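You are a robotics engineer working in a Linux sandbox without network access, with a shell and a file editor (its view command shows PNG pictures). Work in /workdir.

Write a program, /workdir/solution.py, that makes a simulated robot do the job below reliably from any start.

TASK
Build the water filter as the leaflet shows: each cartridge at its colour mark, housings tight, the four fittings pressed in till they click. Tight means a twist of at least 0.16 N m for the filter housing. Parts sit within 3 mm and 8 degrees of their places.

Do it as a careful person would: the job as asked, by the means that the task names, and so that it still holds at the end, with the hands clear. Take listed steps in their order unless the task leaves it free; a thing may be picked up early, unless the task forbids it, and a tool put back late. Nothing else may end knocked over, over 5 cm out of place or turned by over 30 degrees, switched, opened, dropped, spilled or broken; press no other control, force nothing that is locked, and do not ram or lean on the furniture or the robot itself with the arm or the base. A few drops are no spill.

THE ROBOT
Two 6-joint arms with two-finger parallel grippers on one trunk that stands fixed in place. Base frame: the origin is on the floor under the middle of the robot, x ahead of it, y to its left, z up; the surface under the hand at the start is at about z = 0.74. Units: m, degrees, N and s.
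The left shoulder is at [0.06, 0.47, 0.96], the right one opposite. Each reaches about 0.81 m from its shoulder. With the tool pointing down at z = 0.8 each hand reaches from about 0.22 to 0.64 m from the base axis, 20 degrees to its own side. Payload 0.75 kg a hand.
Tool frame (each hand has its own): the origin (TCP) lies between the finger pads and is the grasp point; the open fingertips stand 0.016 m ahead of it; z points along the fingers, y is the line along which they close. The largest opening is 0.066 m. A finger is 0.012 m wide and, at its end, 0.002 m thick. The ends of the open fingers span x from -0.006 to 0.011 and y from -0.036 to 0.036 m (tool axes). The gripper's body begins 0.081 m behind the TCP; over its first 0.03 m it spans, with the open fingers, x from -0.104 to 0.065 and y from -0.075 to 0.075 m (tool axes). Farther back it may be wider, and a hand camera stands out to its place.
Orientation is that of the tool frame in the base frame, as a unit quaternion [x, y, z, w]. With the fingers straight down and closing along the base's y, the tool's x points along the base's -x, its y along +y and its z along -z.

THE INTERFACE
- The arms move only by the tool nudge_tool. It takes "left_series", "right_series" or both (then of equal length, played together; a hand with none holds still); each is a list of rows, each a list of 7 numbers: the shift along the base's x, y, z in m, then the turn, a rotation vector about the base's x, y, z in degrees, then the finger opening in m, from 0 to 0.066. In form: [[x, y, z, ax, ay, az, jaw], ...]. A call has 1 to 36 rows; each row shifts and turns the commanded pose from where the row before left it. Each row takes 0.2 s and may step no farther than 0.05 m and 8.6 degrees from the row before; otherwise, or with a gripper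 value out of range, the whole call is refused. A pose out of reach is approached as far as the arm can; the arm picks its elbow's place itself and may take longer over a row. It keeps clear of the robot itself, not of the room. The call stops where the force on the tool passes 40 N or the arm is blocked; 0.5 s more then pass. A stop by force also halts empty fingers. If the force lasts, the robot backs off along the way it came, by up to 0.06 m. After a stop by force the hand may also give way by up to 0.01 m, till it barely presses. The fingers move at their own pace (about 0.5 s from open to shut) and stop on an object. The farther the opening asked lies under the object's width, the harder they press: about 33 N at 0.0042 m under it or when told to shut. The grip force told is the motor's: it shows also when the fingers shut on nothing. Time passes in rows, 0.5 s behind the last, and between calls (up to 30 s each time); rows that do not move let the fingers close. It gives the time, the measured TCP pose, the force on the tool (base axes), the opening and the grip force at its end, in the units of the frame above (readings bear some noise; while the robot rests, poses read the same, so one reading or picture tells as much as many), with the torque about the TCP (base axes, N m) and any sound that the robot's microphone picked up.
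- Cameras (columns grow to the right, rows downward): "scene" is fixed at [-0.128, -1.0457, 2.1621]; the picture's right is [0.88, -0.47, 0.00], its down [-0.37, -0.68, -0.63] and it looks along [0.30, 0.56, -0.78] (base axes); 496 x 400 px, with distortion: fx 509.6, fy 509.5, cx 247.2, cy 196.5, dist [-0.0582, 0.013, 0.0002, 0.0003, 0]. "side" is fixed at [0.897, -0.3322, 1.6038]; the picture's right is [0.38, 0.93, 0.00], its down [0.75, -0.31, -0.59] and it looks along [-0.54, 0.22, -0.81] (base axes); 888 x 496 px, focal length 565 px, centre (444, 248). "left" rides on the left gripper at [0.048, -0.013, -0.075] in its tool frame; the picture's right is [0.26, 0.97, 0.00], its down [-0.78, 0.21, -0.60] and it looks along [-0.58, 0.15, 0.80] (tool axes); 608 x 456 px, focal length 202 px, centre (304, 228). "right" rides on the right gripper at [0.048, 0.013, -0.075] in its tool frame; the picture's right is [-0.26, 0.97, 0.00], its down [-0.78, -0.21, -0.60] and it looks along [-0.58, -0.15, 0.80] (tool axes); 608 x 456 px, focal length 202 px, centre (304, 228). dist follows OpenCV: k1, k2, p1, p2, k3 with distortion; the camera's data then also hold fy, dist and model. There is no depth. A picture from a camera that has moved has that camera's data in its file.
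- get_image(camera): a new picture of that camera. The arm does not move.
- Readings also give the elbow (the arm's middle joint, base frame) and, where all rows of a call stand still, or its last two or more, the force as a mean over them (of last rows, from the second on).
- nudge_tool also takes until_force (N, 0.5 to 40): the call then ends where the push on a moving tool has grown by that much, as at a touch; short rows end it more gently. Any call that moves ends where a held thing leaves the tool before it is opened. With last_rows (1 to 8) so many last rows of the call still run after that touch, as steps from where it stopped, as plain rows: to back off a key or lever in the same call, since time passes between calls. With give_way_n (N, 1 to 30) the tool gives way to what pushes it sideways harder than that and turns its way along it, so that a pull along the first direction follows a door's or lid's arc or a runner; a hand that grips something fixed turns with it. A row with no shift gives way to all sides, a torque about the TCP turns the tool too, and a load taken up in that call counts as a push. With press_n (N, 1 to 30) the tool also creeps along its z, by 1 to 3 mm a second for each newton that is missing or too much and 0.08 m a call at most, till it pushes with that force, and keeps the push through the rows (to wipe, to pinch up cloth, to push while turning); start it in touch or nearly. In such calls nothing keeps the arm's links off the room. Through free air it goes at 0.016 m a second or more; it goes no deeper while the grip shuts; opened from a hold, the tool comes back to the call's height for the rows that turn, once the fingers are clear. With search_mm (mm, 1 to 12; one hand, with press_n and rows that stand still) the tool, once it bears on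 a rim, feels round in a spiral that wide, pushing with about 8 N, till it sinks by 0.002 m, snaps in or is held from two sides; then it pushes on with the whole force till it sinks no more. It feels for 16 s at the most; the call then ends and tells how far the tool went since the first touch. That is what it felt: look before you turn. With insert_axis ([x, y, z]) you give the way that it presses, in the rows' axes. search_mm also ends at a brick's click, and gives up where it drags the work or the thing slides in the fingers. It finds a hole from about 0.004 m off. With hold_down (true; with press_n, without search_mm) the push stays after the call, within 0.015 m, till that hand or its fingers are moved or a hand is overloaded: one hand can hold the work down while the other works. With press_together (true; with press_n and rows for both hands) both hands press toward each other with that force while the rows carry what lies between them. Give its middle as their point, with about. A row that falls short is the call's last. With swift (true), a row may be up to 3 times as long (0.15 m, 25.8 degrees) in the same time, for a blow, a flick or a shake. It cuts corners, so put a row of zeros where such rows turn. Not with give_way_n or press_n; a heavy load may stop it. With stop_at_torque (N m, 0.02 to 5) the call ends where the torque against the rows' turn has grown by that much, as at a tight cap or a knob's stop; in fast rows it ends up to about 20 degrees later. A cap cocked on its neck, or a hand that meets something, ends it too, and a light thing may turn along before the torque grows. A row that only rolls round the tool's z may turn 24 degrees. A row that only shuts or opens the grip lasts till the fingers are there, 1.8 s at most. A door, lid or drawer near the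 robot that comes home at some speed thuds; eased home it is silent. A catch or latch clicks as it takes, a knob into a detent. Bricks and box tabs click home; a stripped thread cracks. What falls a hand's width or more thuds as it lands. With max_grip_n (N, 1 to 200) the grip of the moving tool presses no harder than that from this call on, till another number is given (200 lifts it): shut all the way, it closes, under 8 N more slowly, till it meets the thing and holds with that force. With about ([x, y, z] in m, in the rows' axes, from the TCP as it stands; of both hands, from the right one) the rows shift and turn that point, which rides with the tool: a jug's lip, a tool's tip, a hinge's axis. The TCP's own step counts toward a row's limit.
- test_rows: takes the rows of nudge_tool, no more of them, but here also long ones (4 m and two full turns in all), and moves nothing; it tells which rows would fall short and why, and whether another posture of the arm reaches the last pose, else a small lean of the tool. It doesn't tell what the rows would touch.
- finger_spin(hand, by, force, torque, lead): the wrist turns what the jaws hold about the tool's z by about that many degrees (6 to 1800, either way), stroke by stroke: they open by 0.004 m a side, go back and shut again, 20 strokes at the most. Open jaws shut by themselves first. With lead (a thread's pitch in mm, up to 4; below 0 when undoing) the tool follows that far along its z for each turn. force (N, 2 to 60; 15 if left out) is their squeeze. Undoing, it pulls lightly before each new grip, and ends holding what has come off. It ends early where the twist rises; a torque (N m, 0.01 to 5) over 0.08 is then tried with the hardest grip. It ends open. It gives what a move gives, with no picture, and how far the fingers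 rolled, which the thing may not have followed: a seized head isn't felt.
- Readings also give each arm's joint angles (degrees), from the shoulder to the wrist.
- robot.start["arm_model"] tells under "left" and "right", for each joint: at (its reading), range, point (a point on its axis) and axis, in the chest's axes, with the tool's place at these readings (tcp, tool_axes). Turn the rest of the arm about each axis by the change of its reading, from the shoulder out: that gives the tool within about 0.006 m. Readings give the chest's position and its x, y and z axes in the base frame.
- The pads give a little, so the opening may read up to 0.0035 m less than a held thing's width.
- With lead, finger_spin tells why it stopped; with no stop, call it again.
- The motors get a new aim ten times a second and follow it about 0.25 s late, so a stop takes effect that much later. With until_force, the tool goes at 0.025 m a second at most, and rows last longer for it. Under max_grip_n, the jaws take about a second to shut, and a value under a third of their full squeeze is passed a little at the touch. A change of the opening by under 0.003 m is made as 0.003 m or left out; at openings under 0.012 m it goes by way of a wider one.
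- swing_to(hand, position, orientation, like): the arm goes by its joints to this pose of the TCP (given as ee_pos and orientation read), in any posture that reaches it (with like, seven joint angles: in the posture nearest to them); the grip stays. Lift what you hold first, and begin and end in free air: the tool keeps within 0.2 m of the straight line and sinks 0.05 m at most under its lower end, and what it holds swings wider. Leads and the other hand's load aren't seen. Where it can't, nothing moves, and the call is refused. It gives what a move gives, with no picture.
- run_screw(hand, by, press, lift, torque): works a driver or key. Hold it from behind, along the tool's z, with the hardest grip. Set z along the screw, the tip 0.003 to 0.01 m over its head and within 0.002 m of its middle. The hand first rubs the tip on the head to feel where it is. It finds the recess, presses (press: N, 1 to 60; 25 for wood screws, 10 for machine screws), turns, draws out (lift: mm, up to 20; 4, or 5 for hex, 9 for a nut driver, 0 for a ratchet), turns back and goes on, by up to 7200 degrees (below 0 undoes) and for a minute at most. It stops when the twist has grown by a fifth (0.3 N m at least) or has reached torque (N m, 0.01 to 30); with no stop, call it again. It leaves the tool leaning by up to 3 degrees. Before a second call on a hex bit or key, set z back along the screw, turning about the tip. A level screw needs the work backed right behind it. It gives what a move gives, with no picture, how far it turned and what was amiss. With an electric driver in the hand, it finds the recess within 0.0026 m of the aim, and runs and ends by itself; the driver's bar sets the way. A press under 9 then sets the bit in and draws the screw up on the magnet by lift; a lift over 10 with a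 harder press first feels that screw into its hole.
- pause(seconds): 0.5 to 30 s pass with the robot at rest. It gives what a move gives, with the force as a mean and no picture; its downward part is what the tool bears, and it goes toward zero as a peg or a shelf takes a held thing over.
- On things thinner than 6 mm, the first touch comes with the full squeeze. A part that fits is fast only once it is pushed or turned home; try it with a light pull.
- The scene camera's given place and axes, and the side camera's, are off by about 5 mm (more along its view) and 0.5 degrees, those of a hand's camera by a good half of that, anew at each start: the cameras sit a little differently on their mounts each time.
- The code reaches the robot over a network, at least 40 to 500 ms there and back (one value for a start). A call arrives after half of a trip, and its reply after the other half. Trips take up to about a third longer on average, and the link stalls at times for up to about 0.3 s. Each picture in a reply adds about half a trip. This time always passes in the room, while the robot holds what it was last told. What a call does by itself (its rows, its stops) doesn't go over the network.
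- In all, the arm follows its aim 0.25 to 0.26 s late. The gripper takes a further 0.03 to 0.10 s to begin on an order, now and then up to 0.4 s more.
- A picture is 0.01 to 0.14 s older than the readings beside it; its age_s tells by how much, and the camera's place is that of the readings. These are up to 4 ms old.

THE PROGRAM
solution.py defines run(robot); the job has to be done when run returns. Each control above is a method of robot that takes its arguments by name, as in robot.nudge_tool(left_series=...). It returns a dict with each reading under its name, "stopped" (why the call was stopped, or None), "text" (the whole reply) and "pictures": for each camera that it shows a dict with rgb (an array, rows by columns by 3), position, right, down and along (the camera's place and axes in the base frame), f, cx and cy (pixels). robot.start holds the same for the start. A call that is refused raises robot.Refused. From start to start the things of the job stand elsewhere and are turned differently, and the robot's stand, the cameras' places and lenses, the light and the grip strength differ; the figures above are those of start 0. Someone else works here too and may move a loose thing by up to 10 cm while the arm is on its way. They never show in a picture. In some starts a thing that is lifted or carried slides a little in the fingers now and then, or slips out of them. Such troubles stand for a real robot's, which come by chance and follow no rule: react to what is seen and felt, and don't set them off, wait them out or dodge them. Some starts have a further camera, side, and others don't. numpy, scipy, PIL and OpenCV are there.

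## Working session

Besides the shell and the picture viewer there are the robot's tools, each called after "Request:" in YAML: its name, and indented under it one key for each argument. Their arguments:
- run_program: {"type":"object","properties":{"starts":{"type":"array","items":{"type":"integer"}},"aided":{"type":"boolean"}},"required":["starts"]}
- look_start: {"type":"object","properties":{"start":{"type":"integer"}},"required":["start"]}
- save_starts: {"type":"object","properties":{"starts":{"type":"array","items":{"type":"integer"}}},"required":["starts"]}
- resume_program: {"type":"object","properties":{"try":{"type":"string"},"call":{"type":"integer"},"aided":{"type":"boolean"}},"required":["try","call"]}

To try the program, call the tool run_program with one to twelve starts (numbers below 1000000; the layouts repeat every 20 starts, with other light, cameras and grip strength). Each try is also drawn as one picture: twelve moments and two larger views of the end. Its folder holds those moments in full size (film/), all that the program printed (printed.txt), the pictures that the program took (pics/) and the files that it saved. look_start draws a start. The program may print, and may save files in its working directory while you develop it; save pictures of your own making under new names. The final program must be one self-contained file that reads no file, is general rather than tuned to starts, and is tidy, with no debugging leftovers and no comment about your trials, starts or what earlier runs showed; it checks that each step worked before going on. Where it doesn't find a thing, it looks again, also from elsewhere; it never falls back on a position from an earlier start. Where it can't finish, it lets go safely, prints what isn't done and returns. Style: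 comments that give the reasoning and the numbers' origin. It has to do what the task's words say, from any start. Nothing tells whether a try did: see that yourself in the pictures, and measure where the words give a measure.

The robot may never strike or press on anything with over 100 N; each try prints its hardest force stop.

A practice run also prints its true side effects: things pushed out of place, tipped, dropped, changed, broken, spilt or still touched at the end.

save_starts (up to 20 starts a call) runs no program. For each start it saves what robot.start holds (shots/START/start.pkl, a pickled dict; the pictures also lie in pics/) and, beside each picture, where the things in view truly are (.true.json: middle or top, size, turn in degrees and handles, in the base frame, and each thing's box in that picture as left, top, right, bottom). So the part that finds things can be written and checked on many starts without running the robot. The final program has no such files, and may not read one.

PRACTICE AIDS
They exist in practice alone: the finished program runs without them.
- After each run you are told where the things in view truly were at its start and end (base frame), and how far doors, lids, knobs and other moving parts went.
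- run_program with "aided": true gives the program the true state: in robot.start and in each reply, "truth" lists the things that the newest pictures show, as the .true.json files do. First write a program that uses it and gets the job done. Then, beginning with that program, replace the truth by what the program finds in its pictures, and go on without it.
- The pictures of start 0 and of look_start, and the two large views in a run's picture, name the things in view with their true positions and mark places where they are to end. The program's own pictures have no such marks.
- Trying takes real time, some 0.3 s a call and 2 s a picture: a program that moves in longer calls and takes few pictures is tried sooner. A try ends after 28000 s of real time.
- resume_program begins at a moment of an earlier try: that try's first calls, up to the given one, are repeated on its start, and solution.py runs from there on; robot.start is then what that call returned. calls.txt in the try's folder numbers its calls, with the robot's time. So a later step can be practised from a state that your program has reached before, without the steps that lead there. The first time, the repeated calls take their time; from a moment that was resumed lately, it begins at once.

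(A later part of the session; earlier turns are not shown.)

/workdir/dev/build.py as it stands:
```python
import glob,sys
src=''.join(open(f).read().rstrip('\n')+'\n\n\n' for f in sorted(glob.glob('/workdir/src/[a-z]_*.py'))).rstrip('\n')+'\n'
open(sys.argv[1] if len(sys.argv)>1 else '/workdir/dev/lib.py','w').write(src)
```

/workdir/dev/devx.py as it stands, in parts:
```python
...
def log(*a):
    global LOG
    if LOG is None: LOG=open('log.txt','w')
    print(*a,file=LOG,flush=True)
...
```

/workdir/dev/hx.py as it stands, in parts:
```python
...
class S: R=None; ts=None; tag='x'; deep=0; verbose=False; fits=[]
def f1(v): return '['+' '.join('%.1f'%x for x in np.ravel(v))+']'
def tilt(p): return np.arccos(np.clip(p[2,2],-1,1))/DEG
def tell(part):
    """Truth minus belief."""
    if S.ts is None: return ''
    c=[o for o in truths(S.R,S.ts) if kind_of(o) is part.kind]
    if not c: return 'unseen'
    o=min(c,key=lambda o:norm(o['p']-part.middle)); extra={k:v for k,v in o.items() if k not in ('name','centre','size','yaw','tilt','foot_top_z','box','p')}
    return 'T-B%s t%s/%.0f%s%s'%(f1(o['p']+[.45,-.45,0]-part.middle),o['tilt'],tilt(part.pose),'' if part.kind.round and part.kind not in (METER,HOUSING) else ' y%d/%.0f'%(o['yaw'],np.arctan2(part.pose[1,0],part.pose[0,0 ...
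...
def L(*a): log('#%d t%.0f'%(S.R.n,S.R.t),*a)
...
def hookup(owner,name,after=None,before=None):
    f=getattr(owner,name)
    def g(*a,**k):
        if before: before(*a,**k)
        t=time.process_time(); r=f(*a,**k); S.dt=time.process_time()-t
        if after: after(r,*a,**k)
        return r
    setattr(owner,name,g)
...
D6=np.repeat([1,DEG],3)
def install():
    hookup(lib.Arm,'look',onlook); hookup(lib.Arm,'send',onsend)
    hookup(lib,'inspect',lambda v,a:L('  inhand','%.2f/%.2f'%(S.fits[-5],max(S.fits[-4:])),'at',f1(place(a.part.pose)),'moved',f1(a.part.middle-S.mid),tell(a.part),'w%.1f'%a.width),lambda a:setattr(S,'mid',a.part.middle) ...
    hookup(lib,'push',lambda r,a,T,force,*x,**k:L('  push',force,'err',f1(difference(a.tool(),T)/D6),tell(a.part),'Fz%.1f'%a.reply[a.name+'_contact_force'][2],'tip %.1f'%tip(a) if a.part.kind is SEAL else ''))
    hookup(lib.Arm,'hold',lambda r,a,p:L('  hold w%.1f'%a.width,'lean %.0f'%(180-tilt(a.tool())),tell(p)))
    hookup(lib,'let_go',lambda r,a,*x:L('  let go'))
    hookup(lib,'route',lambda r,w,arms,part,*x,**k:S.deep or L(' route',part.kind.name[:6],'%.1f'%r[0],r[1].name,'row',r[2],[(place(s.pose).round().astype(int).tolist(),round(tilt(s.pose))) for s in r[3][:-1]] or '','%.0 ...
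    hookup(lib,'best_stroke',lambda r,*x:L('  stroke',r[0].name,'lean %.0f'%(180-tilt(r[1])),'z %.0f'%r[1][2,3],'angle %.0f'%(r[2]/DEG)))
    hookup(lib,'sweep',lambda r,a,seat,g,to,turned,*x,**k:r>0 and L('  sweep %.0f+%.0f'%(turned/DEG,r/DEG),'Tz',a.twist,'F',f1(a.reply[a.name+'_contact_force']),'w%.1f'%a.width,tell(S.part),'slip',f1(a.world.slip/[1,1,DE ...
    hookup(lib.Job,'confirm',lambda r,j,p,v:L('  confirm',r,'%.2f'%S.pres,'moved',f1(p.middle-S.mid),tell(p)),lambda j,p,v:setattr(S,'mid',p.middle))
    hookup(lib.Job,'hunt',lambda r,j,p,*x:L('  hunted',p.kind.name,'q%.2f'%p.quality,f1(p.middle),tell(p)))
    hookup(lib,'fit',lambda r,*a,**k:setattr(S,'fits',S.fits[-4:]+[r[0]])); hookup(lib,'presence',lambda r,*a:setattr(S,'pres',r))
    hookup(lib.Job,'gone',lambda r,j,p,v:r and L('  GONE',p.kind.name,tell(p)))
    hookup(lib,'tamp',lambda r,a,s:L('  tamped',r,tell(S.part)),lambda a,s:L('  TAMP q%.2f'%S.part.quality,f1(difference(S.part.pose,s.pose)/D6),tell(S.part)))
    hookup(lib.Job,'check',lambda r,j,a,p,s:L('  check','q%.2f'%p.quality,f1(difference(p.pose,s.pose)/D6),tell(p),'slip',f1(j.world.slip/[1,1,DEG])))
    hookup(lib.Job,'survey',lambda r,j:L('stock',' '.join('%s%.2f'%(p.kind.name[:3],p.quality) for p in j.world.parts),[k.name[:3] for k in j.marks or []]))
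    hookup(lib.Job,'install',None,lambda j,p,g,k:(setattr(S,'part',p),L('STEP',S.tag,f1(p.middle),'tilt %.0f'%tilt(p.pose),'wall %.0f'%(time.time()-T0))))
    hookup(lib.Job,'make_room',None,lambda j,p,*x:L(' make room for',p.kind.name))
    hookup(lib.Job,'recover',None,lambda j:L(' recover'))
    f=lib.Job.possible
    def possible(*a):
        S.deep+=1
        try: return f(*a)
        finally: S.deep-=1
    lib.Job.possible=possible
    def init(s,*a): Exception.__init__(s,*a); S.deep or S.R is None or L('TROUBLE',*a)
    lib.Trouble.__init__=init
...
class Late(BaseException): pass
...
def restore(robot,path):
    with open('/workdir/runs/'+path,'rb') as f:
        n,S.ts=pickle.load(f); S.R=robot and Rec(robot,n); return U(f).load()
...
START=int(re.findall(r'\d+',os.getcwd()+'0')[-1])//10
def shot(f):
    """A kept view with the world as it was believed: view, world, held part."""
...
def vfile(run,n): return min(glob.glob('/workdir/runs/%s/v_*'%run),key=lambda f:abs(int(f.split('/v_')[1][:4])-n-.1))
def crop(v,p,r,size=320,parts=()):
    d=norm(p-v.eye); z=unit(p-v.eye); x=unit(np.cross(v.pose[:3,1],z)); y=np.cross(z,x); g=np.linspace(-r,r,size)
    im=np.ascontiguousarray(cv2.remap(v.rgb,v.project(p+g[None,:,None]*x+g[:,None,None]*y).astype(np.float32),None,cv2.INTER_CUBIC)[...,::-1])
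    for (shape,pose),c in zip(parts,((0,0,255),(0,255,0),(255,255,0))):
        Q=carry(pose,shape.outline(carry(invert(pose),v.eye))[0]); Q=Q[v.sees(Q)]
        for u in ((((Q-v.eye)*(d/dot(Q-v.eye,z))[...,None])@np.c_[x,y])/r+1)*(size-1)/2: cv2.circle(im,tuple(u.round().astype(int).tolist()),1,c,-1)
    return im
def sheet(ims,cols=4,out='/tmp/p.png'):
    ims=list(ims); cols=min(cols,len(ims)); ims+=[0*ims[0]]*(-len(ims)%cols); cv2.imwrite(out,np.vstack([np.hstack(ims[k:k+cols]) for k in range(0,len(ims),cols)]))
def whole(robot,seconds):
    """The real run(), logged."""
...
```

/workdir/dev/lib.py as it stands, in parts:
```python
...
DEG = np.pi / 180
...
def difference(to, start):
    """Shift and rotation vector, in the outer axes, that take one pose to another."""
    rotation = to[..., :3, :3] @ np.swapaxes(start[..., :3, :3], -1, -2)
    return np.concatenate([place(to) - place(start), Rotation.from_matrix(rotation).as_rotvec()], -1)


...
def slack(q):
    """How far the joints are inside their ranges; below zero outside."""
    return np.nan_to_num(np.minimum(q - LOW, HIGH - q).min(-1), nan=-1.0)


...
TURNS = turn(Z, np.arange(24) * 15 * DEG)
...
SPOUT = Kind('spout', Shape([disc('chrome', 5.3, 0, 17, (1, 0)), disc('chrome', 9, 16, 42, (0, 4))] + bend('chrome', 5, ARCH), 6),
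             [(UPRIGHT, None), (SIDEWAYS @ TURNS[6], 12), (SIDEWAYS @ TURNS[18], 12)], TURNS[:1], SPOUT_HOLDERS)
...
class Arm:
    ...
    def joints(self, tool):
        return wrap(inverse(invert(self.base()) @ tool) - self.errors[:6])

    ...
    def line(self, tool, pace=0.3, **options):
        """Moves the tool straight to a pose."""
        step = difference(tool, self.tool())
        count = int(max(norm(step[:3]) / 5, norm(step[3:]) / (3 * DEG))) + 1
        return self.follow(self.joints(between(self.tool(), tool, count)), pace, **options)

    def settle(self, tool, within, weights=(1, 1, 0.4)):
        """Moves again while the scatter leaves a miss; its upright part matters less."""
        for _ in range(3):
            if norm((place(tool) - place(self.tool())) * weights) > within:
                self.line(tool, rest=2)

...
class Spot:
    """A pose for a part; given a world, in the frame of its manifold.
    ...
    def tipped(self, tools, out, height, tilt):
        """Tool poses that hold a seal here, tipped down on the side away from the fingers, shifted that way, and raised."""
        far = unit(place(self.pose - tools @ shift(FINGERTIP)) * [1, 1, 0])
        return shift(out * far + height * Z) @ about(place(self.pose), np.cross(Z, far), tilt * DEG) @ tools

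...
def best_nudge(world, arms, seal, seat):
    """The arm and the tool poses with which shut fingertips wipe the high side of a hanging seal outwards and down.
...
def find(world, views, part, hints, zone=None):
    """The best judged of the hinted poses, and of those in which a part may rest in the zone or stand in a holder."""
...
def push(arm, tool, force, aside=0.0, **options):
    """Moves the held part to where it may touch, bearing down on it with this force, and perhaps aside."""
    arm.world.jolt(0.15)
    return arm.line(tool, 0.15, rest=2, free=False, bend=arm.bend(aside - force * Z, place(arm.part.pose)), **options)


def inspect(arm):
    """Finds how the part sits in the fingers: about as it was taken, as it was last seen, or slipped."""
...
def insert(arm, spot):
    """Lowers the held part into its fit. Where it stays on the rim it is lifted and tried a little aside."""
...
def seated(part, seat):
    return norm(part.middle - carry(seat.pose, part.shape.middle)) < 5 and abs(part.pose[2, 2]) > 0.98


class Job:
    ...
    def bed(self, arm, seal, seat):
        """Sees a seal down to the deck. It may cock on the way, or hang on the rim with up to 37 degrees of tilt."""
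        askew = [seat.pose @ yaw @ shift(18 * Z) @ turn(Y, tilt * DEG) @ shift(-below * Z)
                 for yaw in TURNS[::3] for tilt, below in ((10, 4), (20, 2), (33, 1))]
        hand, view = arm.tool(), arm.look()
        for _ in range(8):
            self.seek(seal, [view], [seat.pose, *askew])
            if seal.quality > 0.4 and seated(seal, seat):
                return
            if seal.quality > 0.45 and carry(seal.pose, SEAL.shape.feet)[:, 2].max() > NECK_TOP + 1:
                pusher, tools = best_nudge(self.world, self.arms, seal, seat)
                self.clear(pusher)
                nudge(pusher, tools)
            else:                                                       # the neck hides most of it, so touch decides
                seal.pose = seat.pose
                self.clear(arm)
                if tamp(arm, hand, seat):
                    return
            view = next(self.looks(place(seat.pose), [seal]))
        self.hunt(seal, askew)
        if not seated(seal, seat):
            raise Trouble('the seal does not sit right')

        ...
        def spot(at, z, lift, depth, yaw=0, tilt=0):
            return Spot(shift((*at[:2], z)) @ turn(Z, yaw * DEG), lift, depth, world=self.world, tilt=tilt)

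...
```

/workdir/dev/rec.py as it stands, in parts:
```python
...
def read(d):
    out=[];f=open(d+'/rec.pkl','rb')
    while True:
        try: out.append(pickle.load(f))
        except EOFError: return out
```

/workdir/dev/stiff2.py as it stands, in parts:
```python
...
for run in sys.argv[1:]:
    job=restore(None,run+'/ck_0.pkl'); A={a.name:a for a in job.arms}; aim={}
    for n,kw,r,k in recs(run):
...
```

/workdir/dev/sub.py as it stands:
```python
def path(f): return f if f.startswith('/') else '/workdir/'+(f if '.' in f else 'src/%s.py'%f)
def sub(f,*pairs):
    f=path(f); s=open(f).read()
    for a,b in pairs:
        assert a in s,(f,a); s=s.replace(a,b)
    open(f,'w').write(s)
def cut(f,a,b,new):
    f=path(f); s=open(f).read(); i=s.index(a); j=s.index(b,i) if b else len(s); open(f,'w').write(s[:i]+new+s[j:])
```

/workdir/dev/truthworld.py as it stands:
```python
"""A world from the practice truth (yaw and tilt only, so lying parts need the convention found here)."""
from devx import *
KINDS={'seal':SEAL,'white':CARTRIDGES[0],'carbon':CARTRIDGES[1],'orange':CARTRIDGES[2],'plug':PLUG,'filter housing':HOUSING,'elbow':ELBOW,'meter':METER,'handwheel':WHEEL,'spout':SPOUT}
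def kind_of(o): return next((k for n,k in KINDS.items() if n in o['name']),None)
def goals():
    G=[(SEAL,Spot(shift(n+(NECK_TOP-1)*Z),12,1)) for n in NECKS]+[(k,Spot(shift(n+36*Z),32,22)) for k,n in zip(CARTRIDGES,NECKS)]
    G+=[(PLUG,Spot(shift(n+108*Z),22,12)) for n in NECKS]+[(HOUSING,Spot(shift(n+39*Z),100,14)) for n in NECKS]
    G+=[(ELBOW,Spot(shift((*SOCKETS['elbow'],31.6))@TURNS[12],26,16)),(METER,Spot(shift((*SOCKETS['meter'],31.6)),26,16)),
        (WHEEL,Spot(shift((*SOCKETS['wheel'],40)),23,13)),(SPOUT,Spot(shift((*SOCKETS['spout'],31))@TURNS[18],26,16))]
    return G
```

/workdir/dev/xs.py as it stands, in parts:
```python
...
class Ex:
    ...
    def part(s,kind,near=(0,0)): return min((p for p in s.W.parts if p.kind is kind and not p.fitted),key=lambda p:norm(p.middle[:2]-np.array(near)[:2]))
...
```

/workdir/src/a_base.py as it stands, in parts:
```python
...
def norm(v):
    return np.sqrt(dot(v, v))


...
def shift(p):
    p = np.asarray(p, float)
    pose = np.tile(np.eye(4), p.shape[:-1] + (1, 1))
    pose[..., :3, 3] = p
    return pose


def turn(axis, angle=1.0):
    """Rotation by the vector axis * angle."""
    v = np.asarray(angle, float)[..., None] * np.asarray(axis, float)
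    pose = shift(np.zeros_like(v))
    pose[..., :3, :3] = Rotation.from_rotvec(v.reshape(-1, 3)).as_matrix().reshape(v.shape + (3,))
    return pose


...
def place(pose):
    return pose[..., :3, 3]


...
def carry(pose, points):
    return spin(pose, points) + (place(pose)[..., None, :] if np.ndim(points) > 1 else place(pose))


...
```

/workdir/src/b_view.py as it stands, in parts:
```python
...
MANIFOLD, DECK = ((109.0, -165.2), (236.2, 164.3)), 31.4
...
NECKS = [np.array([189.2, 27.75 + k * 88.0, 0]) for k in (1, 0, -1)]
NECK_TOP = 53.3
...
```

```bash
cd /workdir; python3 - <<'E'
s=open('dev/hx.py').read()
s=s.replace("""hookup(lib,'inspect',lambda v,a:L('  inhand','%.2f/%.2f'%(S.fits[-5],max(S.fits[-4:])),'at',""","""hookup(lib,'inspect',lambda v,a:L('  inhand','%.2f/%.2f/%.2f'%(S.fits[-6],S.fits[-5],max(S.fits[-4:])) if a.part.kind is not SPOUT else '-','at',""")
s=s.replace("S.fits[-4:]+[r[0]]","S.fits[-5:]+[r[0]]")
s=s.replace("""    hookup(lib,'tamp',lambda r,a,s:L('  tamped',r,tell(S.part)),lambda a,s:L('  TAMP q%.2f'%S.part.quality,f1(difference(S.part.pose,s.pose)/D6),tell(S.part)))
""","""    hookup(lib,'tamp',lambda r,a,h,s:L('  tamped',r,tell(S.part)),lambda a,h,s:L('  TAMP q%.2f'%S.part.quality,tell(S.part)))
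    hookup(lib,'best_nudge',None,lambda w,a,p,s:L('  NUDGE q%.2f'%p.quality,f1(difference(p.pose,s.pose)/D6),tell(p)))
    hookup(lib,'nudge',lambda r,a,T:L('  nudged',a.name,'lean %.0f'%(180-tilt(T[0])),tell(S.part)))
    hookup(lib.Job,'bed',lambda r,j,a,p,s:L('  bedded','q%.2f'%p.quality,f1(difference(p.pose,s.pose)/D6),tell(p),'slip',f1(j.world.slip/[1,1,DEG])))
""")
open('dev/hx.py','w').write(s)
E
python3 dev/build.py; cat dev/plantest.py; cat dev/sum.sh dev/f.sh; cat dev/chk.py; cat dev/pk.py
```

```text
"""plantest.py K[:seed] ... : plans the whole job on the true layout K (with a seed: parts shifted at random)."""
from hx import *
RUNS=['013_start%d'%k for k in range(10)]+['026_start%d'%k for k in range(10,20)]
def layout(k):
    run=RUNS[k]; P,ts=pickle.load(open(f'/workdir/runs/{run}/true.pkl','rb')); W=World(ts)
    D=pickle.load(open(f'/workdir/runs/{run}/det.pkl','rb'))
    W.parts=[Part(ALL[n],p) for n,p in P if n!='spout']+[Part(ALL[n],p) for n,p in D if n=='spout']
    f=f'/workdir/runs/{run}/leaf.pkl'
    if not os.path.exists(f):
        import dettest; pickle.dump(dettest.prep(run)[0].leaflet,open(f,'wb'))
    W.leaflet=pickle.load(open(f,'rb'))
    for p in W.parts: p.quality=1; p.oriented=True
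    n,(W0,A,_)=pickle.load(open(f'/workdir/runs/{run}/ck_cal.pkl','rb'))
    job=Dry.__new__(Dry); job.world=W; job.arms=list(A.values()); job.marks=CARTRIDGES; job.out=[]
    for a in job.arms: a.world=W; a.part=None; a.q=PARK
    return job
class Dry(lib.Job):
    def bring(s,part,goal,skill,patience=2):
        for _ in range(4):
            try: cost,arm,row,spots=route(s.world,s.arms,part,goal); break
            except Blocked:
                if not patience: raise
                s.out.append('<'); s.make_room(part,goal,patience-1); s.out.append('>')
        s.out.append('%s:%s(%.0f)'%(part.kind.name[:3],arm.name[0].upper()+''.join('s' if t.world else 'h' if t.depth else ' %d'%round(tilt(t.pose)) for t in (spots[:-1] if patience==2 else spots)),cost))
        part.pose=goal.pose
def test(k,seed=None):
    job=layout(k); W=job.world; t0=time.time(); out=job.out
    if seed: W.rng=np.random.default_rng(seed)
    for kind,goal,skill in job.steps():
        part=min((p for p in W.parts if p.kind is kind and not p.fitted),key=lambda p:job.effort(p,goal))
        try: job.bring(part,goal,skill)
        except Trouble as e: out.append('%s:FAIL(%s %s t%.0f)'%(kind.name[:3],str(e)[:7],part.middle.round().astype(int).tolist(),tilt(part.pose)))
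        part.pose=goal.pose if kind is not SEAL else shift(-20.3*Z)@goal.pose; part.fitted=True
        if kind is HOUSING:
            try: a,g,angle=best_stroke(W,job.arms,Spot(shift(-9*Z)@part.pose)); out[-1]+='/%s%.0f@%.0f'%(a.name[0],angle/DEG,180-tilt(g))
            except Trouble: out[-1]+='/FAIL'
            part.pose=shift(-9*Z)@part.pose
    print(k,'%.0fs'%(time.time()-t0),' '.join(o for o in out if not re.fullmatch(r'...:.\(\d\)',o)),flush=True)
if __name__=='__main__':
    for k in sys.argv[1:]: test(*map(int,k.split(':')))
#!/bin/bash
for d in /workdir/runs/$1_start*; do echo "== ${d##*start}: $(grep -h 'DONE\|FAILED\|TROUBLE\|LATE\|END\|ABORT\|TAMP\|PRINT\|GONE\|pop\|STOP' $d/log.txt | sed 's/^\(#[0-9]*\) t[0-9]* *\(TROUBLE\|GONE\|sent\)/x y \1/' | cut -d' ' -f3- | sed 's/DONE //; s/ in \([0-9]*\)$/:\1/; s/ *TAMP.*/T/; s/ the / /' | cut -c1-70 | tr '\n' ' ')"; done
#!/bin/bash
# f.sh RUN START FROM TO
grep -v 'LOW\|CHECKP' /workdir/runs/$1_start$2/log.txt | awk -v a=$3 -v b=$4 '{n=substr($1,2)+0} n>=a && n<=b' | cut -d' ' -f1,3- | sed 's/  */ /g' | cut -c1-${5:-130}
from hx import *
ims=[]
for a in sys.argv[1:]:
    run,n=a.split(':'); v,W,_=shot(vfile(run.replace('s','_start'),int(n)))
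    p=min((p for p in W.parts if p.kind is SEAL and not p.fitted),key=lambda p:norm(p.middle-place(v.tool)))
    ev=[Evidence(v,W,p)]; seat=p.pose
    sh,pose,_=fit(W,[v],p,seat,doubt(shift(p.middle),seat,(3,3,.1),(.2,.2,8)),(6,2.5,1.2))
    s2=fit(W,[v],p,pose,np.eye(6)*1e-6,(1.8,),creases=True)[0]
    o=[]
    for yaw in TURNS[::3]:
        for up,t in ((16,20),(14,9)):
            o.append(find(W,[v],p,[seat@yaw@shift(up*Z)@turn(Y,t*DEG)]))
    b=max(o,key=lambda r:r[0])
    print(a,'share %.2f/%.2f col %.2f'%(sh,s2,colour_score(ev,p.shape,pose[None])[0]),'askew %.2f z%.0f t%.0f'%(b[0],b[1][2,3]-seat[2,3],tilt(b[1])))
    im=crop(v,p.middle,50,parts=[(p.shape,pose)]); cv2.putText(im,a,(3,14),0,.5,(0,255,255)); ims.append(im)
sheet(ims)
"""pk.py RUN:call[:kind] ... : crops round the held part (or the nearest of that kind), believed outline in red."""
from hx import *
ims=[]
for a in sys.argv[1:]:
    run,n,*k=a.split(':'); run=run.replace('s','_start'); v,W,p=shot(vfile(run,int(n)))
    if k and k[0]=='all': im=cv2.resize(v.rgb[...,::-1],(320,320),interpolation=cv2.INTER_AREA)
    else:
        if k: p=min((p for p in W.parts if p.kind.name.startswith(k[0])),key=lambda p:norm(p.middle-place(v.tool)))
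        im=crop(v,p.middle,p.shape.radius*1.25+8,parts=[(p.shape,p.pose)])
    cv2.putText(im,a,(3,14),0,.5,(0,255,255)); ims.append(im)
sheet(ims)
```

```bash
cd /workdir; cat dev/devx.py | head -120; cat solution.py
```

```text
"""Practice helpers."""
import re,sys,pickle,time,json,glob
sys.path.insert(0,'/workdir/dev')
import lib
from lib import *
np.set_printoptions(precision=2,suppress=True,linewidth=220)
class Rec:
    def __init__(s,robot,n=0):
        s._r=robot; s.start=robot.start; s.Refused=robot.Refused; s.f=open('rec.pkl','wb'); s.n=n; s.truth={}; s.t=0; s._d('start',{},robot.start)
    def _d(s,n,kw,r):
        r2=dict(r); r2['pictures']={k:{a:b for a,b in v.items() if a!='rgb'} for k,v in r.get('pictures',{}).items()}
        s.t=r.get('time',s.t); s.last=r
        pickle.dump((n,kw,r2,s.n),s.f); s.f.flush()
    def __getattr__(s,n):
        if n.startswith('_'): raise AttributeError(n)
        def call(**kw):
            r=getattr(s._r,n)(**kw); s.n+=1; s._d(n,kw,r); return r
        return call
    def __reduce__(s): return (int,(s.n,))
LOG=None
def log(*a):
    global LOG
    if LOG is None: LOG=open('log.txt','w')
    print(*a,file=LOG,flush=True)
def things(r):
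    t=r['truth']; return t['things'] if isinstance(t,dict) else t
def true_stand(r):
    S={tuple(o['centre']) for o in things(r) if o['name']=='housing seal'}; assert len(S)==3
    c=np.mean(list(S),0)*1000; return shift([-c[0],-c[1],-751])
def ori(az,tilt,roll=0,p=(0,0,0)):
    return shift(p)@turn(Z,az*DEG)@turn(Y,(180-tilt)*DEG)@turn(Z,roll*DEG)
def jmove(a,T,**kw):
    q=a.joints(T); assert np.isfinite(q).all(),'reach'
    return a.follow(np.linspace(a.q,q,30)[1:],**kw)
def bearing(a,p): d=np.array(p)-place(a.base()); return np.arctan2(d[1],d[0])/DEG
def st(a,T=None):
    r=a.reply;h=a.name;s='#%d t%.0f %s '%(a.robot.n,r['time'],h[0])
    if T is not None: d=difference(a.tool(),T); s+='err %s %s '%(d[:3].round(1),(d[3:]/DEG).round(1))
    else: s+='at %s '%place(a.tool()).round(1)
    s+='lag%s F%s Tz%.2f w%.1f g%.0f'%(((inverse(a.aim)-a.aim_for(a.q,0))/DEG).round(1),a.force.round(0),r[h+'_wrist_torque'][2],a.width,r[h+'_finger_force'])
    s=re.sub(r' +',' ',s).replace('[ ','[').replace(' ]',']').replace('. ',' ').replace('.]',']')
    known=('stops so far','time','stopped','text','truth','pictures','chest')
    ex={k:v for k,v in r.items() if not k.startswith(('left_','right_')+known) and 'joints allow' not in k}
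    return s+(' STOP '+r['stopped'] if r['stopped'] else '')+(' '+str(ex) if ex else '')
def save(R,name,obj): pickle.dump((R.n,obj),open('ck_%s.pkl'%name,'wb')); log('CHECKPOINT',name,R.n)
def tr(R,stand,*names):
    return [(o['name'],carry(stand,np.array(o['centre'])*1000).round(1).tolist(),o['tilt'],o['yaw']) for o in things(R.last) if any(n in o['name'] for n in names)]
def park(a): a.follow(np.linspace(a.q,PARK,30)[1:])
def truths(R,stand): return [dict(o,p=carry(stand,np.array(o['centre'])*1000)) for o in things(R.last)] if 'truth' in R.last else []
def keep(R,v,name,stand):
    pickle.dump((name,v.pose,v.tool,(v.image*255+.5).astype(np.uint8),truths(R,stand),v.fingers),open('v_%03d_%s.pkl'%(R.n,name),'wb'))
def loadview(f):
    name,pose,tool,rgb,T,*more=pickle.load(open(f,'rb')); v=View(dict(rgb=rgb,f=202.5,cx=304,cy=228),pose); v.tool=tool; v.things=T; v.name=name; v.rgb=rgb
    c,r=hand_balls(tool,66); v.fingers=more[0] if more else (c[:2*len(FINGER)],r[:2*len(FINGER)])
    return v
def boot(robot):
    R=Rec(robot); stand,share=find_board([View(p,camera_pose(p)) for c,p in robot.start['pictures'].items() if c in ('scene','side')])
    W=World(stand); A={h:Arm(R,h,W) for h in SIDES}; ts=true_stand(robot.start); V=[]
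    for h,a in A.items(): v=a.look(); f=a.sight_fingers(v); log(h,'share %.2f fing %.2f'%(v.share,f)); park(a)
    for h,a in A.items():
        s=SIDES[h]
        for p,az,tilt,roll in SURVEY:
            for back in range(0,200,20):
                T=shift(-back*unit((np.array(p)*[1,s,1]-place(a.base()))*[1,1,0]))@hand_pose(a,np.array(p)*[1,s,1],az*s,tilt,roll*s)
                if slack(a.joints(T))>0: break
            else: log('skip',p); continue
            jmove(a,T); v=a.look(); f=a.sight_fingers(v); log(st(a,T),back,'share %.2f fing %.2f'%(v.share,f)); keep(R,v,'survey'+h[0],ts); V.append(v)
        park(a)
    return R,ts,W,A,V
def resume(robot,f):
    n,(W,A,*more)=pickle.load(open('/workdir/runs/'+f,'rb')); R=Rec(robot,n)
    for a in A.values():
        a.robot=R
        if a.aim.shape==(6,):
            a.lead=np.r_[np.zeros(6), PLAY]; a.lead_spread=np.diag(np.r_[[0.03 * DEG] * 6, 0.2 * PLAY] ** 2); a.part=None; a.reset_aim()
    return (R,W,A,*more)
def recs(run):
    f=open('/workdir/runs/%s/rec.pkl'%run,'rb');o=[]
    while True:
        try:o.append(pickle.load(f))
        except EOFError: return o
def readq(r,h):
    P=shift(1000*np.array(r[h+'_ee_pos']));P[:3,:3]=Rotation.from_quat(r[h+'_orientation']).as_matrix()
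    return inverse(invert(shift([60,470*SIDES[h],960]))@P)
import sys;sys.path.insert(0,'/workdir/dev')
from hx import *
def run(robot):
    whole(robot,5700)
```

```bash
cd /workdir; (timeout 560 python3 dev/plantest.py 3 7 15 16 17 18 0 1 2 4 > /tmp/pt1.txt 2>&1 &) ; timeout 560 python3 dev/plantest.py 5 6 8 9 10 11 12 13 14 19 > /tmp/pt2.txt 2>&1; sleep 20; cat /tmp/pt1.txt /tmp/pt2.txt
```

```text
3 6s bla:L 0(7) plu:Lh(15) hou:R(4)/r75@40 hou:L(2)/l60@45 hou:L 0(7)/r120@35 elb:R 90h(22)
7 8s plu:L 90(20) hou:L(1)/l210@0 hou:L(1)/l210@10 hou:R(4)/l135@25 elb:R 90sh(29)
15 10s hou:L(2)/l135@35 hou:R 0(10)/l210@0 hou:L 91(14)/l90@35 elb:R 90h(19) met:Rh(35)
16 10s plu:L(38) hou:L(1)/l120@30 hou:L(2)/l210@5 hou:R(3)/r75@40 elb:Rhh(19) met:R 90h(22)
17 14s hou:L(1)/l105@35 hou:L(2)/l150@25 hou:R(4)/l60@40 < spo:Rh(2) > elb:R 90 90h(61) < spo:Rs(2) > met:Rh(11) spo:Rh(10)
18 9s ora:L 0(7) plu:Lh(17) hou:L(4)/r45@45 hou:L 91(15)/l90@40 hou:R(6)/r90@40 elb:L 90 90(30) < spo:Rs(2) > met:Rh(8)
0 6s plu:L(10) hou:L(2)/r135@35 hou:L(2)/l120@35 hou:R(2)/r210@0 elb:Rh(11)
1 9s plu:L 180 90(26) hou:L(1)/l210@0 hou:L(2)/l210@10 hou:R 91(14)/l135@30 elb:Rhh(19)
2 8s plu:L 90(18) hou:L(1)/l195@5 hou:L(1)/l210@5 hou:R(6)/r105@35 elb:R 90h(24)
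5 7s hou:L(1)/l135@35 hou:L(2)/l210@0 hou:R(2)/r135@35 elb:Rshs(27)
6 6s hou:L(2)/l135@35 hou:L(3)/l210@5 hou:R(2)/r75@40 elb:Rhs(20)
8 6s hou:L(2)/l120@35 hou:L(2)/l210@0 hou:R(2)/r135@35 elb:Rhs(19)
9 5s plu:Lh(16) hou:L(2)/l90@40 hou:L(2)/l135@35 hou:R(4)/r30@45 elb:L 90hh(28) met:Rh(9)
10 7s plu:R(10) hou:R(2)/r150@30 hou:L(3)/l120@30 hou:L 0(8)/r210@5 elb:R 90h(18)
11 5s plu:Lh(17) hou:L(3)/r45@45 hou:L(2)/l90@40 hou:R(3)/r90@40 elb:Rs(10)
12 6s plu:L(10) hou:L(1)/r105@35 hou:L(1)/l150@25 hou:R(3)/r210@5 elb:R 90ss(24) met:Rh(8)
13 8s plu:L 90(26) hou:L(1)/l135@30 hou:L(2)/l210@0 hou:R(2)/l90@35 elb:R 90h(22) met:Rh(8)
14 6s hou:L(2)/l90@35 hou:L(2)/l150@30 hou:R(4)/r90@40 elb:R 90hs(36)
19 8s ora:L 0(6) plu:Lh(17) hou:R(3)/r45@45 hou:L(1)/l90@40 hou:L 0(7)/r90@40 elb:R 90s(18) met:Rh(8)
```

```bash
cd /workdir; cat > dev/bedtest.py <<'E'
from hx import *
ims=[]
for a in sys.argv[1:]:
    run,n=a.split(':'); run=run.replace('s','_start'); v,W,_=shot(vfile(run,int(n)))
    job=restore(None,run+'/ck_0.pkl')
    for arm in job.arms: arm.world=W
    neck=min(NECKS,key=lambda c:norm((carry(W.manifold,np.array(c))-place(v.tool))[:2]))
    seat=Spot(shift((*neck[:2],DECK)),world=W)
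    p=min((p for p in W.parts if p.kind is SEAL and not p.fitted),key=lambda p:norm(p.middle-place(seat.pose)))
    askew = [seat.pose @ yaw @ shift(18 * Z) @ turn(Y, t * DEG) @ shift(-below * Z) for yaw in TURNS[::3] for t, below in ((10, 4), (20, 2), (33, 1))]
    t0=time.process_time(); p.quality,p.pose,_=find(W,[v],p,[seat.pose,*askew]); dt=time.process_time()-t0
    tr=min((o for o in v.things if kind_of(o) is SEAL),key=lambda o:norm(o['p']-place(seat.pose)))
    s=a+' q%.2f tilt %.0f mid %s truth %s t%s seated %s top %.1f %.1fs'%(p.quality,tilt(p.pose),f1(p.middle-place(seat.pose)),f1(tr['p']-place(seat.pose)),tr['tilt'],seated(p,seat),carry(p.pose,SEAL.shape.feet)[:,2].max()-NECK_TOP,dt)
    if not seated(p,seat):
        try:
            arm,T=best_nudge(W,job.arms,p,seat); s+=' | %s lean %.0f tips %s %s'%(arm.name,180-tilt(T[0]),f1(carry(T[1],FINGERTIP)-place(seat.pose)),f1(carry(T[-1],FINGERTIP)-place(seat.pose)))
        except Trouble as e: s+=' '+str(e)
    print(s)
    im=crop(v,p.middle,50,parts=[(p.shape,p.pose)]); cv2.putText(im,a,(3,14),0,.5,(0,255,255)); ims.append(im)
sheet(ims)
E
python3 dev/bedtest.py 032s61:226 032s77:152 032s77:95 032s62:108 032s68:80; grep -h "check" runs/032*/log.txt | head -5; grep -n "NECK_TOP =\|DECK" src/a_base.py src/b_view.py | head
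```

```text
032s61:226 q0.80 tilt 35 mid [0.1 -0.2 17.1] truth [-0.5 -0.5 20.6] t37 seated False top 14.5 0.7s | left lean 15 tips [-14.2 12.1 35.6] [-20.8 17.7 19.0]
032s77:152 q0.23 tilt 0 mid [-1.9 -2.4 4.0] truth [-5.8 -6.9 20.6] t37 seated True top -13.9 0.8s
032s77:95 q0.93 tilt 17 mid [1.1 -1.1 19.0] truth [0.7 -0.2 20.6] t18 seated False top 9.1 0.7s | left lean 30 tips [-11.0 17.5 31.5] [-13.8 22.1 19.8]
032s62:108 q0.99 tilt 10 mid [-0.9 0.3 18.0] truth [-0.1 1.9 18.6] t13 seated False top 4.9 0.9s | right lean 30 tips [11.9 -20.2 26.8] [13.6 -23.1 19.2]
032s68:80 q1.04 tilt 18 mid [-0.1 -0.4 16.7] truth [0.5 -0.3 20.6] t13 seated False top 7.4 1.0s | left lean 30 tips [12.3 17.7 29.8] [14.8 21.4 19.8]
#257 t675   check q0.34 [-1.2 -0.3 -0.0 0.0 0.0 -1.4] T-B[1.7 -0.1 0.6] t0/0 slip [-5.8 3.9 1.1]
#276 t720   check q0.33 [-0.5 0.0 -0.0 0.0 0.0 -0.0] T-B[0.2 -0.6 0.6] t0/0 slip [-5.6 4.1 0.9]
#293 t759   check q0.57 [-0.0 1.7 -0.0 0.1 -0.1 0.0] T-B[0.5 -0.8 0.6] t0/0 slip [-5.5 4.6 1.3]
#307 t788   check q0.84 [0.4 0.2 -0.0 -0.1 0.1 8.5] T-B[-0.2 0.0 0.0] t0/0 slip [-5.5 4.2 1.1]
#324 t820   check q0.53 [0.1 -0.5 -0.0 -0.1 0.1 0.7] T-B[-0.2 -0.2 0.0] t0/0 slip [-5.3 4.2 1.2]
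src/b_view.py:153:MANIFOLD, DECK = ((109.0, -165.2), (236.2, 164.3)), 31.4
src/b_view.py:156:NECK_TOP = 53.3
src/b_view.py:170:             (outline(*MANIFOLD, 24.5, DECK, 5.5), np.array([-0.3, 0, -0.7]) / 0.05, 0)]
src/b_view.py:174:                  (circle(neck + DECK * Z, 23.0, 16), grey / 0.03, 1)]
src/b_view.py:178:                  (circle((*SOCKETS[name], DECK), radius, 14), grey / 0.03, 1)]
```

View /tmp/p.png

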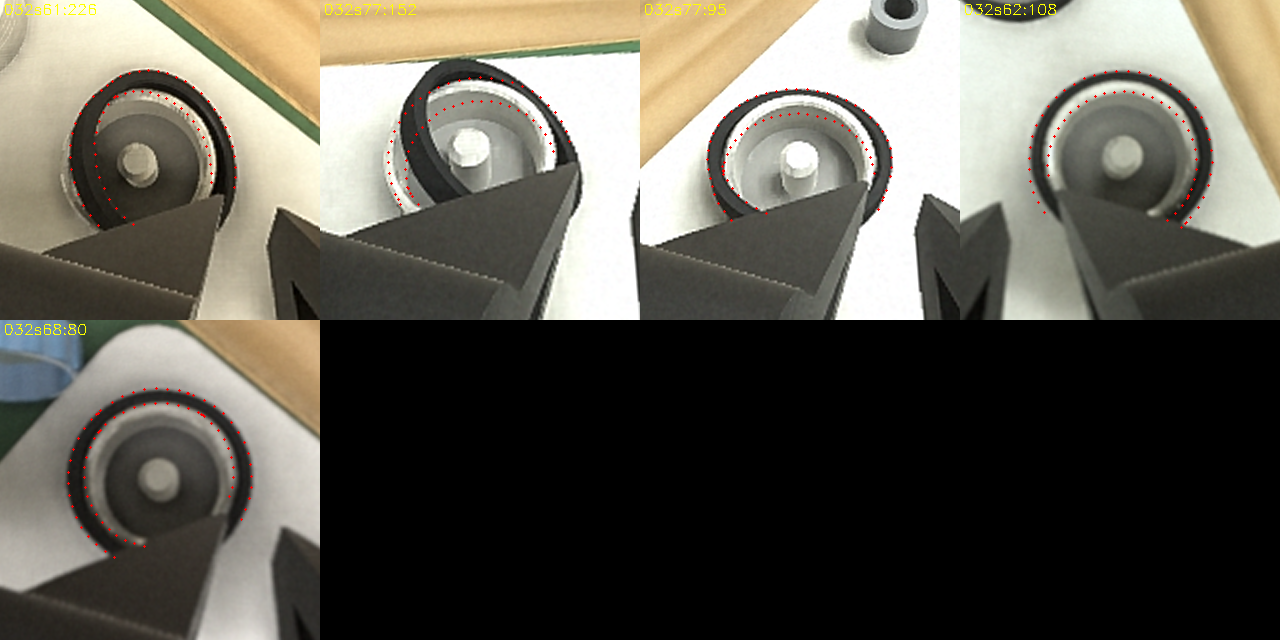

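```bash
cd /workdir; sed -i 's/    askew = .*/    askew = [seat.pose @ yaw @ shift((aside, 0, 18)) @ turn(Y, t * DEG) @ shift(-below * Z) for yaw in TURNS[::3] for t, below, aside in ((10, 4, 0), (20, 2, 1), (33, 1, 1), (36, 1, 8))]/' dev/bedtest.py; python3 dev/bedtest.py 032s61:226 032s77:152 032s77:95 032s62:108 032s68:80; grep -h "check" runs/03[12]*/log.txt /dev/null | wc -l; grep -H "check" runs/032*/log.txt | awk '{print $1,$4,$11,$12,$13,$14}' | grep -v "t0/" | head -30
```

```text
032s61:226 q0.79 tilt 36 mid [-0.2 -0.4 18.5] truth [-0.5 -0.5 20.6] t37 seated False top 16.2 0.8s | left lean 15 tips [-14.2 11.6 37.3] [-21.1 17.4 19.0]
032s77:152 q0.59 tilt 36 mid [-5.6 -7.5 20.4] truth [-5.8 -6.9 20.6] t37 seated False top 18.2 1.0s | left lean 30 tips [-9.8 9.1 40.5] [-18.9 17.6 20.2]
032s77:95 q0.93 tilt 17 mid [1.1 -1.1 19.0] truth [0.7 -0.2 20.6] t18 seated False top 9.1 0.8s | left lean 30 tips [-11.0 17.5 31.5] [-13.8 22.1 19.8]
032s62:108 q0.99 tilt 10 mid [-0.9 0.3 18.0] truth [-0.1 1.9 18.6] t13 seated False top 4.9 0.9s | right lean 30 tips [11.9 -20.2 26.8] [13.6 -23.1 19.2]
032s68:80 q1.01 tilt 19 mid [-0.2 -0.5 16.7] truth [0.5 -0.3 20.6] t13 seated False top 7.5 1.0s | left lean 15 tips [11.8 19.4 29.0] [14.2 23.4 19.0]
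131
runs/032_start77/log.txt:#156 q0.23 T-B[-11.4 -6.0 15.6] t36/0
```

View /tmp/p.png

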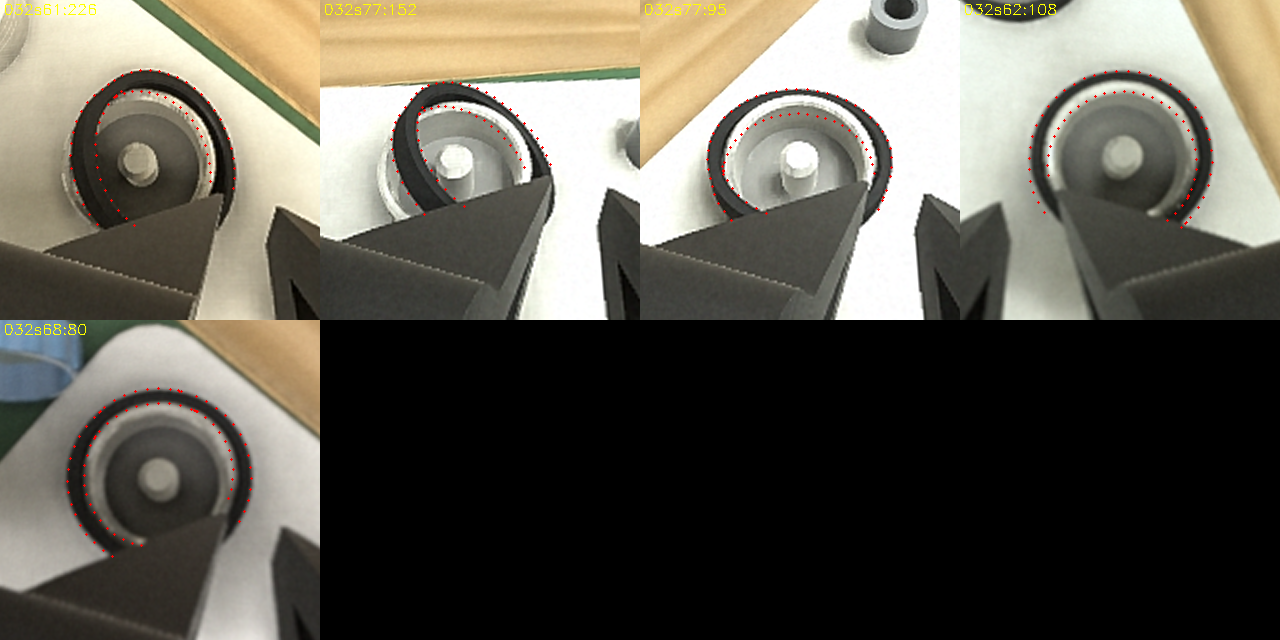

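```bash
cd /workdir; python3 - <<'E'
import sys; sys.path.insert(0,'dev')
from sub import *
sub('i_job',("""        askew = [seat.pose @ yaw @ shift(18 * Z) @ turn(Y, tilt * DEG) @ shift(-below * Z)
                 for yaw in TURNS[::3] for tilt, below in ((10, 4), (20, 2), (33, 1))]""","""        askew = [seat.pose @ yaw @ shift((aside, 0, 18)) @ turn(Y, tilt * DEG) @ shift(-below * Z)
                 for yaw in TURNS[::3] for tilt, below, aside in ((10, 4, 0), (20, 2, 1), (33, 1, 1), (36, 1, 8))]"""))
E
python3 dev/build.py; grep -H "END" runs/032*/log.txt; for s in 61 62 63 64; do grep "STEP" runs/032_start$s/log.txt | awk '{printf "%s/%s ", $2,$NF}'; echo; done; bash dev/sum.sh 032
```

```text
runs/032_start61/log.txt:#747 t1885 END cpu 207 wall 4873
runs/032_start62/log.txt:#424 t1168 END cpu 128 wall 3228
runs/032_start63/log.txt:#607 t1561 END cpu 125 wall 5487
runs/032_start64/log.txt:#463 t1199 END cpu 102 wall 4284
runs/032_start68/log.txt:#235 t601 END cpu 94 wall 1960
runs/032_start70/log.txt:#657 t1786 END cpu 213 wall 5704
runs/032_start72/log.txt:#474 t1233 END cpu 110 wall 4504
runs/032_start73/log.txt:#129 t357 END cpu 132 wall 1308
runs/032_start74/log.txt:#468 t1241 END cpu 104 wall 4501
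runs/032_start76/log.txt:#589 t1817 END cpu 138 wall 5704
runs/032_start77/log.txt:#599 t1719 END cpu 120 wall 5700
runs/032_start78/log.txt:#636 t1616 END cpu 142 wall 5580
t407/1033 t442/1114 t514/1354 t558/1526 t624/1790 t675/1978 t720/2143 t759/2289 t788/2383 t820/2479 t849/2568 t879/2651 t910/2741 t1000/2977 t1163/3602 t1264/3786 t1364/3964 t1395/4019 t1490/4192 t1589/4375 t1688/4546 t1786/4709 
t147/533 t207/707 t257/882 t323/1117 t351/1262 t431/1523 t578/1896 t722/2239 t873/2563 t1012/2863 
t84/419 t146/569 t190/723 t244/916 t313/1124 t362/1282 t405/1412 t435/1520 t472/1640 t527/1832 t740/2743 t1045/3935 t1268/4716 t1359/4978 t1398/5089 t1522/5393 
t85/417 t152/577 t203/760 t239/908 t278/1036 t308/1136 t343/1259 t376/1369 t404/1456 t434/1560 t608/2290 t769/2874 t971/3615 t1054/3867 t1097/3992 t1160/4156 
== 61: #151 left arm stopped: stopped in row 5 (left hand): the held thing le T #186 seal does not sit right #207 seal does not sit right T #235 seal does not sit right T sea0:268 T sea1:44 sea2:40 bla3:30 whi4:32 ora5:28 plu6:30 plu7:31 plu8:90 hou9:163 #494 housing is not to be found #534 housing is not to be found #547 housing does not come with the hand #586 housing is not to be found #626 housing is not to be found #666 housing is not to be found #706 housing is not to be found #746 housing is not to be found PRINT Stopped: housing is not to be found. PRINT Not done: housing, housing, handwheel, elbow, meter, spout END cpu 207 wall 4873 
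== 62: T sea0:60 T sea1:49 T #115 seal does not sit right #128 seal does not come with the hand #159 seal does not come with the hand #212 seal does not come with the hand #263 seal does not come with the hand #318 seal does not come with the hand #370 seal does not come with the hand #423 seal does not come with the hand PRINT Stopped: seal does not come with the hand. PRINT Not done: orange cartridge, plug, plug, plug, housing, housing,  END cpu 128 wall 3228 
== 63: sea0:62 sea1:44 T sea2:54 bla3:69 whi4:50 ora5:43 plu6:29 plu7:37 plu8:55 hou9:213 hou10:305 hou11:223 elb12:91 met13:39 spo14:124 han15:33 PRINT The filter is built. END cpu 125 wall 5487 
== 64: sea0:67 T sea1:50 sea2:36 bla3:38 whi4:31 ora5:34 plu6:33 plu7:28 plu8:30 hou9:174 hou10:161 hou11:202 elb12:84 met13:42 spo14:64 han15:34 PRINT The filter is built. END cpu 102 wall 4284 
== 68: T sea0:82 T #90 seal does not sit right #97 seal does not come with the hand #105 plug T-B[0.2 -0.2 -0.0] t0/0 #114 seal does not come with the hand #161 seal does not come with the hand #186 seal does not come with the hand #198 seal does not come with the hand #223 seal does not come with the hand #234 seal does not come with the hand PRINT Stopped: seal does not come with the hand. PRINT Not done: orange cartridge, plug, plug, plug, housing, housing,  END cpu 94 wall 1960 
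== 70: T sea0:70 sea1:37 T sea2:50 bla3:40 whi4:27 ora5:39 plu6:29 plu7:29 plu8:34 hou9:182 hou10:280 hou11:204 #437 right arm stopped: stopped in row 30 (right hand): the force on t elb12:136 met13:45 #570 spout is not to be found #587 spout does not come with the hand #634 spout is not to be found #651 spout does not come with the hand LATE END cpu 213 wall 5704 
== 72: sea0:71 T sea1:52 T sea2:57 bla3:39 whi4:27 ora5:36 plu6:25 plu7:35 plu8:54 hou9:196 hou10:160 hou11:163 elb12:96 met13:36 spo14:58 han15:37 PRINT The filter is built. END cpu 110 wall 4504 
== 73: sea0:68 sea1:41 sea2:43 #99 left arm stopped: stopped in row 7 (left hand): the held thing lef #112 no way to carry black cartridge to its place #113 no place to put down black cartridge #114 no place to put down black cartridge #115 no place to put down black cartridge #116 no place to put down black cartridge #117 no place to put down black cartridge #118 no place to put down black cartridge PRINT Stopped: no place to put down black cartridge. #119 no place to put down black cartridge #120 no place to put down black cartridge #121 no place to put down black cartridge #122 no place to put down black cartridge #123 no place to put down black cartridge #124 no place to put down black cartridge #125 no place to put down black cartridge #126 no place to put down black cartridge PRINT Not done: orange cartridge, plug, plug, plug, housing, housing,  END cpu 132 wall 1308 
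== 74: sea0:62 sea1:45 sea2:40 bla3:39 whi4:28 ora5:35 plu6:27 plu7:26 plu8:33 hou9:195 hou10:169 hou11:208 elb12:108 met13:43 spo14:62 han15:30 PRINT The filter is built. END cpu 104 wall 4501 
== 76: sea0:74 sea1:38 T sea2:64 bla3:43 whi4:37 #129 housing T-B[28.3 -10.3 0.0] t0/0 y-90/34 ora5:152 plu6:40 plu7:39 #212 no room to grasp plug plu8:92 hou9:206 hou10:200 hou11:278 elb12:87 #485 meter does not come with the hand met13:279 spo14:77 LATE END cpu 138 wall 5704 
== 77: sea0:46 sea1:36 T #102 seal does not sit right #129 seal does not sit right T sea2:221 bla3:45 whi4:36 ora5:52 plu6:34 plu7:39 #277 plug does not sit right plu8:128 hou9:193 hou10:175 hou11:250 #475 no room to grasp elbow elb12:256 LATE END cpu 120 wall 5700 
== 78: T sea0:85 T sea1:59 T sea2:56 bla3:39 whi4:37 ora5:66 plu6:100 plu7:30 plu8:91 hou9:308 hou10:233 hou11:211 elb12:176 #622 no free way for arm #624 no free way for arm #626 no free way for arm #628 no free way for arm #630 no free way for arm #632 no free way for arm #634 no free way for arm #636 no free way for arm PRINT Stopped: no free way for arm. PRINT Not done: handwheel, meter, spout END cpu 142 wall 5580 
```

```bash
cd /workdir; cat > solution.py <<'E'
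import sys;sys.path.insert(0,'/workdir/dev')
from hx import *
import hx
true_hook=lib.hook; spoilt=set()
def bad_hook(arm,spot):
    if S.count not in (0,2) or S.count in spoilt: return true_hook(arm,spot)
    spoilt.add(S.count); mode=(START+S.count//2)%3; L('  SPOIL',mode)
    def at(out,height,tilt): return spot.tipped(aim(arm,spot),out,height,tilt)
    tilt=next((t for t in (18,15) if slack(arm.joints(at(4,15,t)))>-3*DEG),spot.tilt)
    arm.line(at(4,15,tilt),rest=2); lib.inspect(arm); arm.settle(at(4,15,tilt),1)
    lib.push(arm,at(4,0.135*tilt,tilt),0)
    if mode==0: return
    pull=1.5*place(at(0,0,0)-at(1,0,0))
    lib.push(arm,at(0,-1.5,tilt),2.5,pull)
    if mode==2: lib.push(arm,at(0,-2,tilt*.6),1,pull)
lib.hook=bad_hook
def verdict(j,kind,*a):
    if S.count==3:
        bad=0
        for f in glob.glob(os.getcwd().rsplit('_start',1)[0]+'_start*/log.txt'):
            bad+='does not sit right' in open(f).read().split('DONE sea2')[0]
        if bad>=4: raise hx.Late()
hookup(lib.Job,'do',None,verdict)
def run(robot):
    whole(robot,6200)
E
python3 -c "
import sys; sys.path.insert(0,'.'); import solution, hx; hx.install(); print('ok')"; rm -f log.txt
```

```text
ok
```

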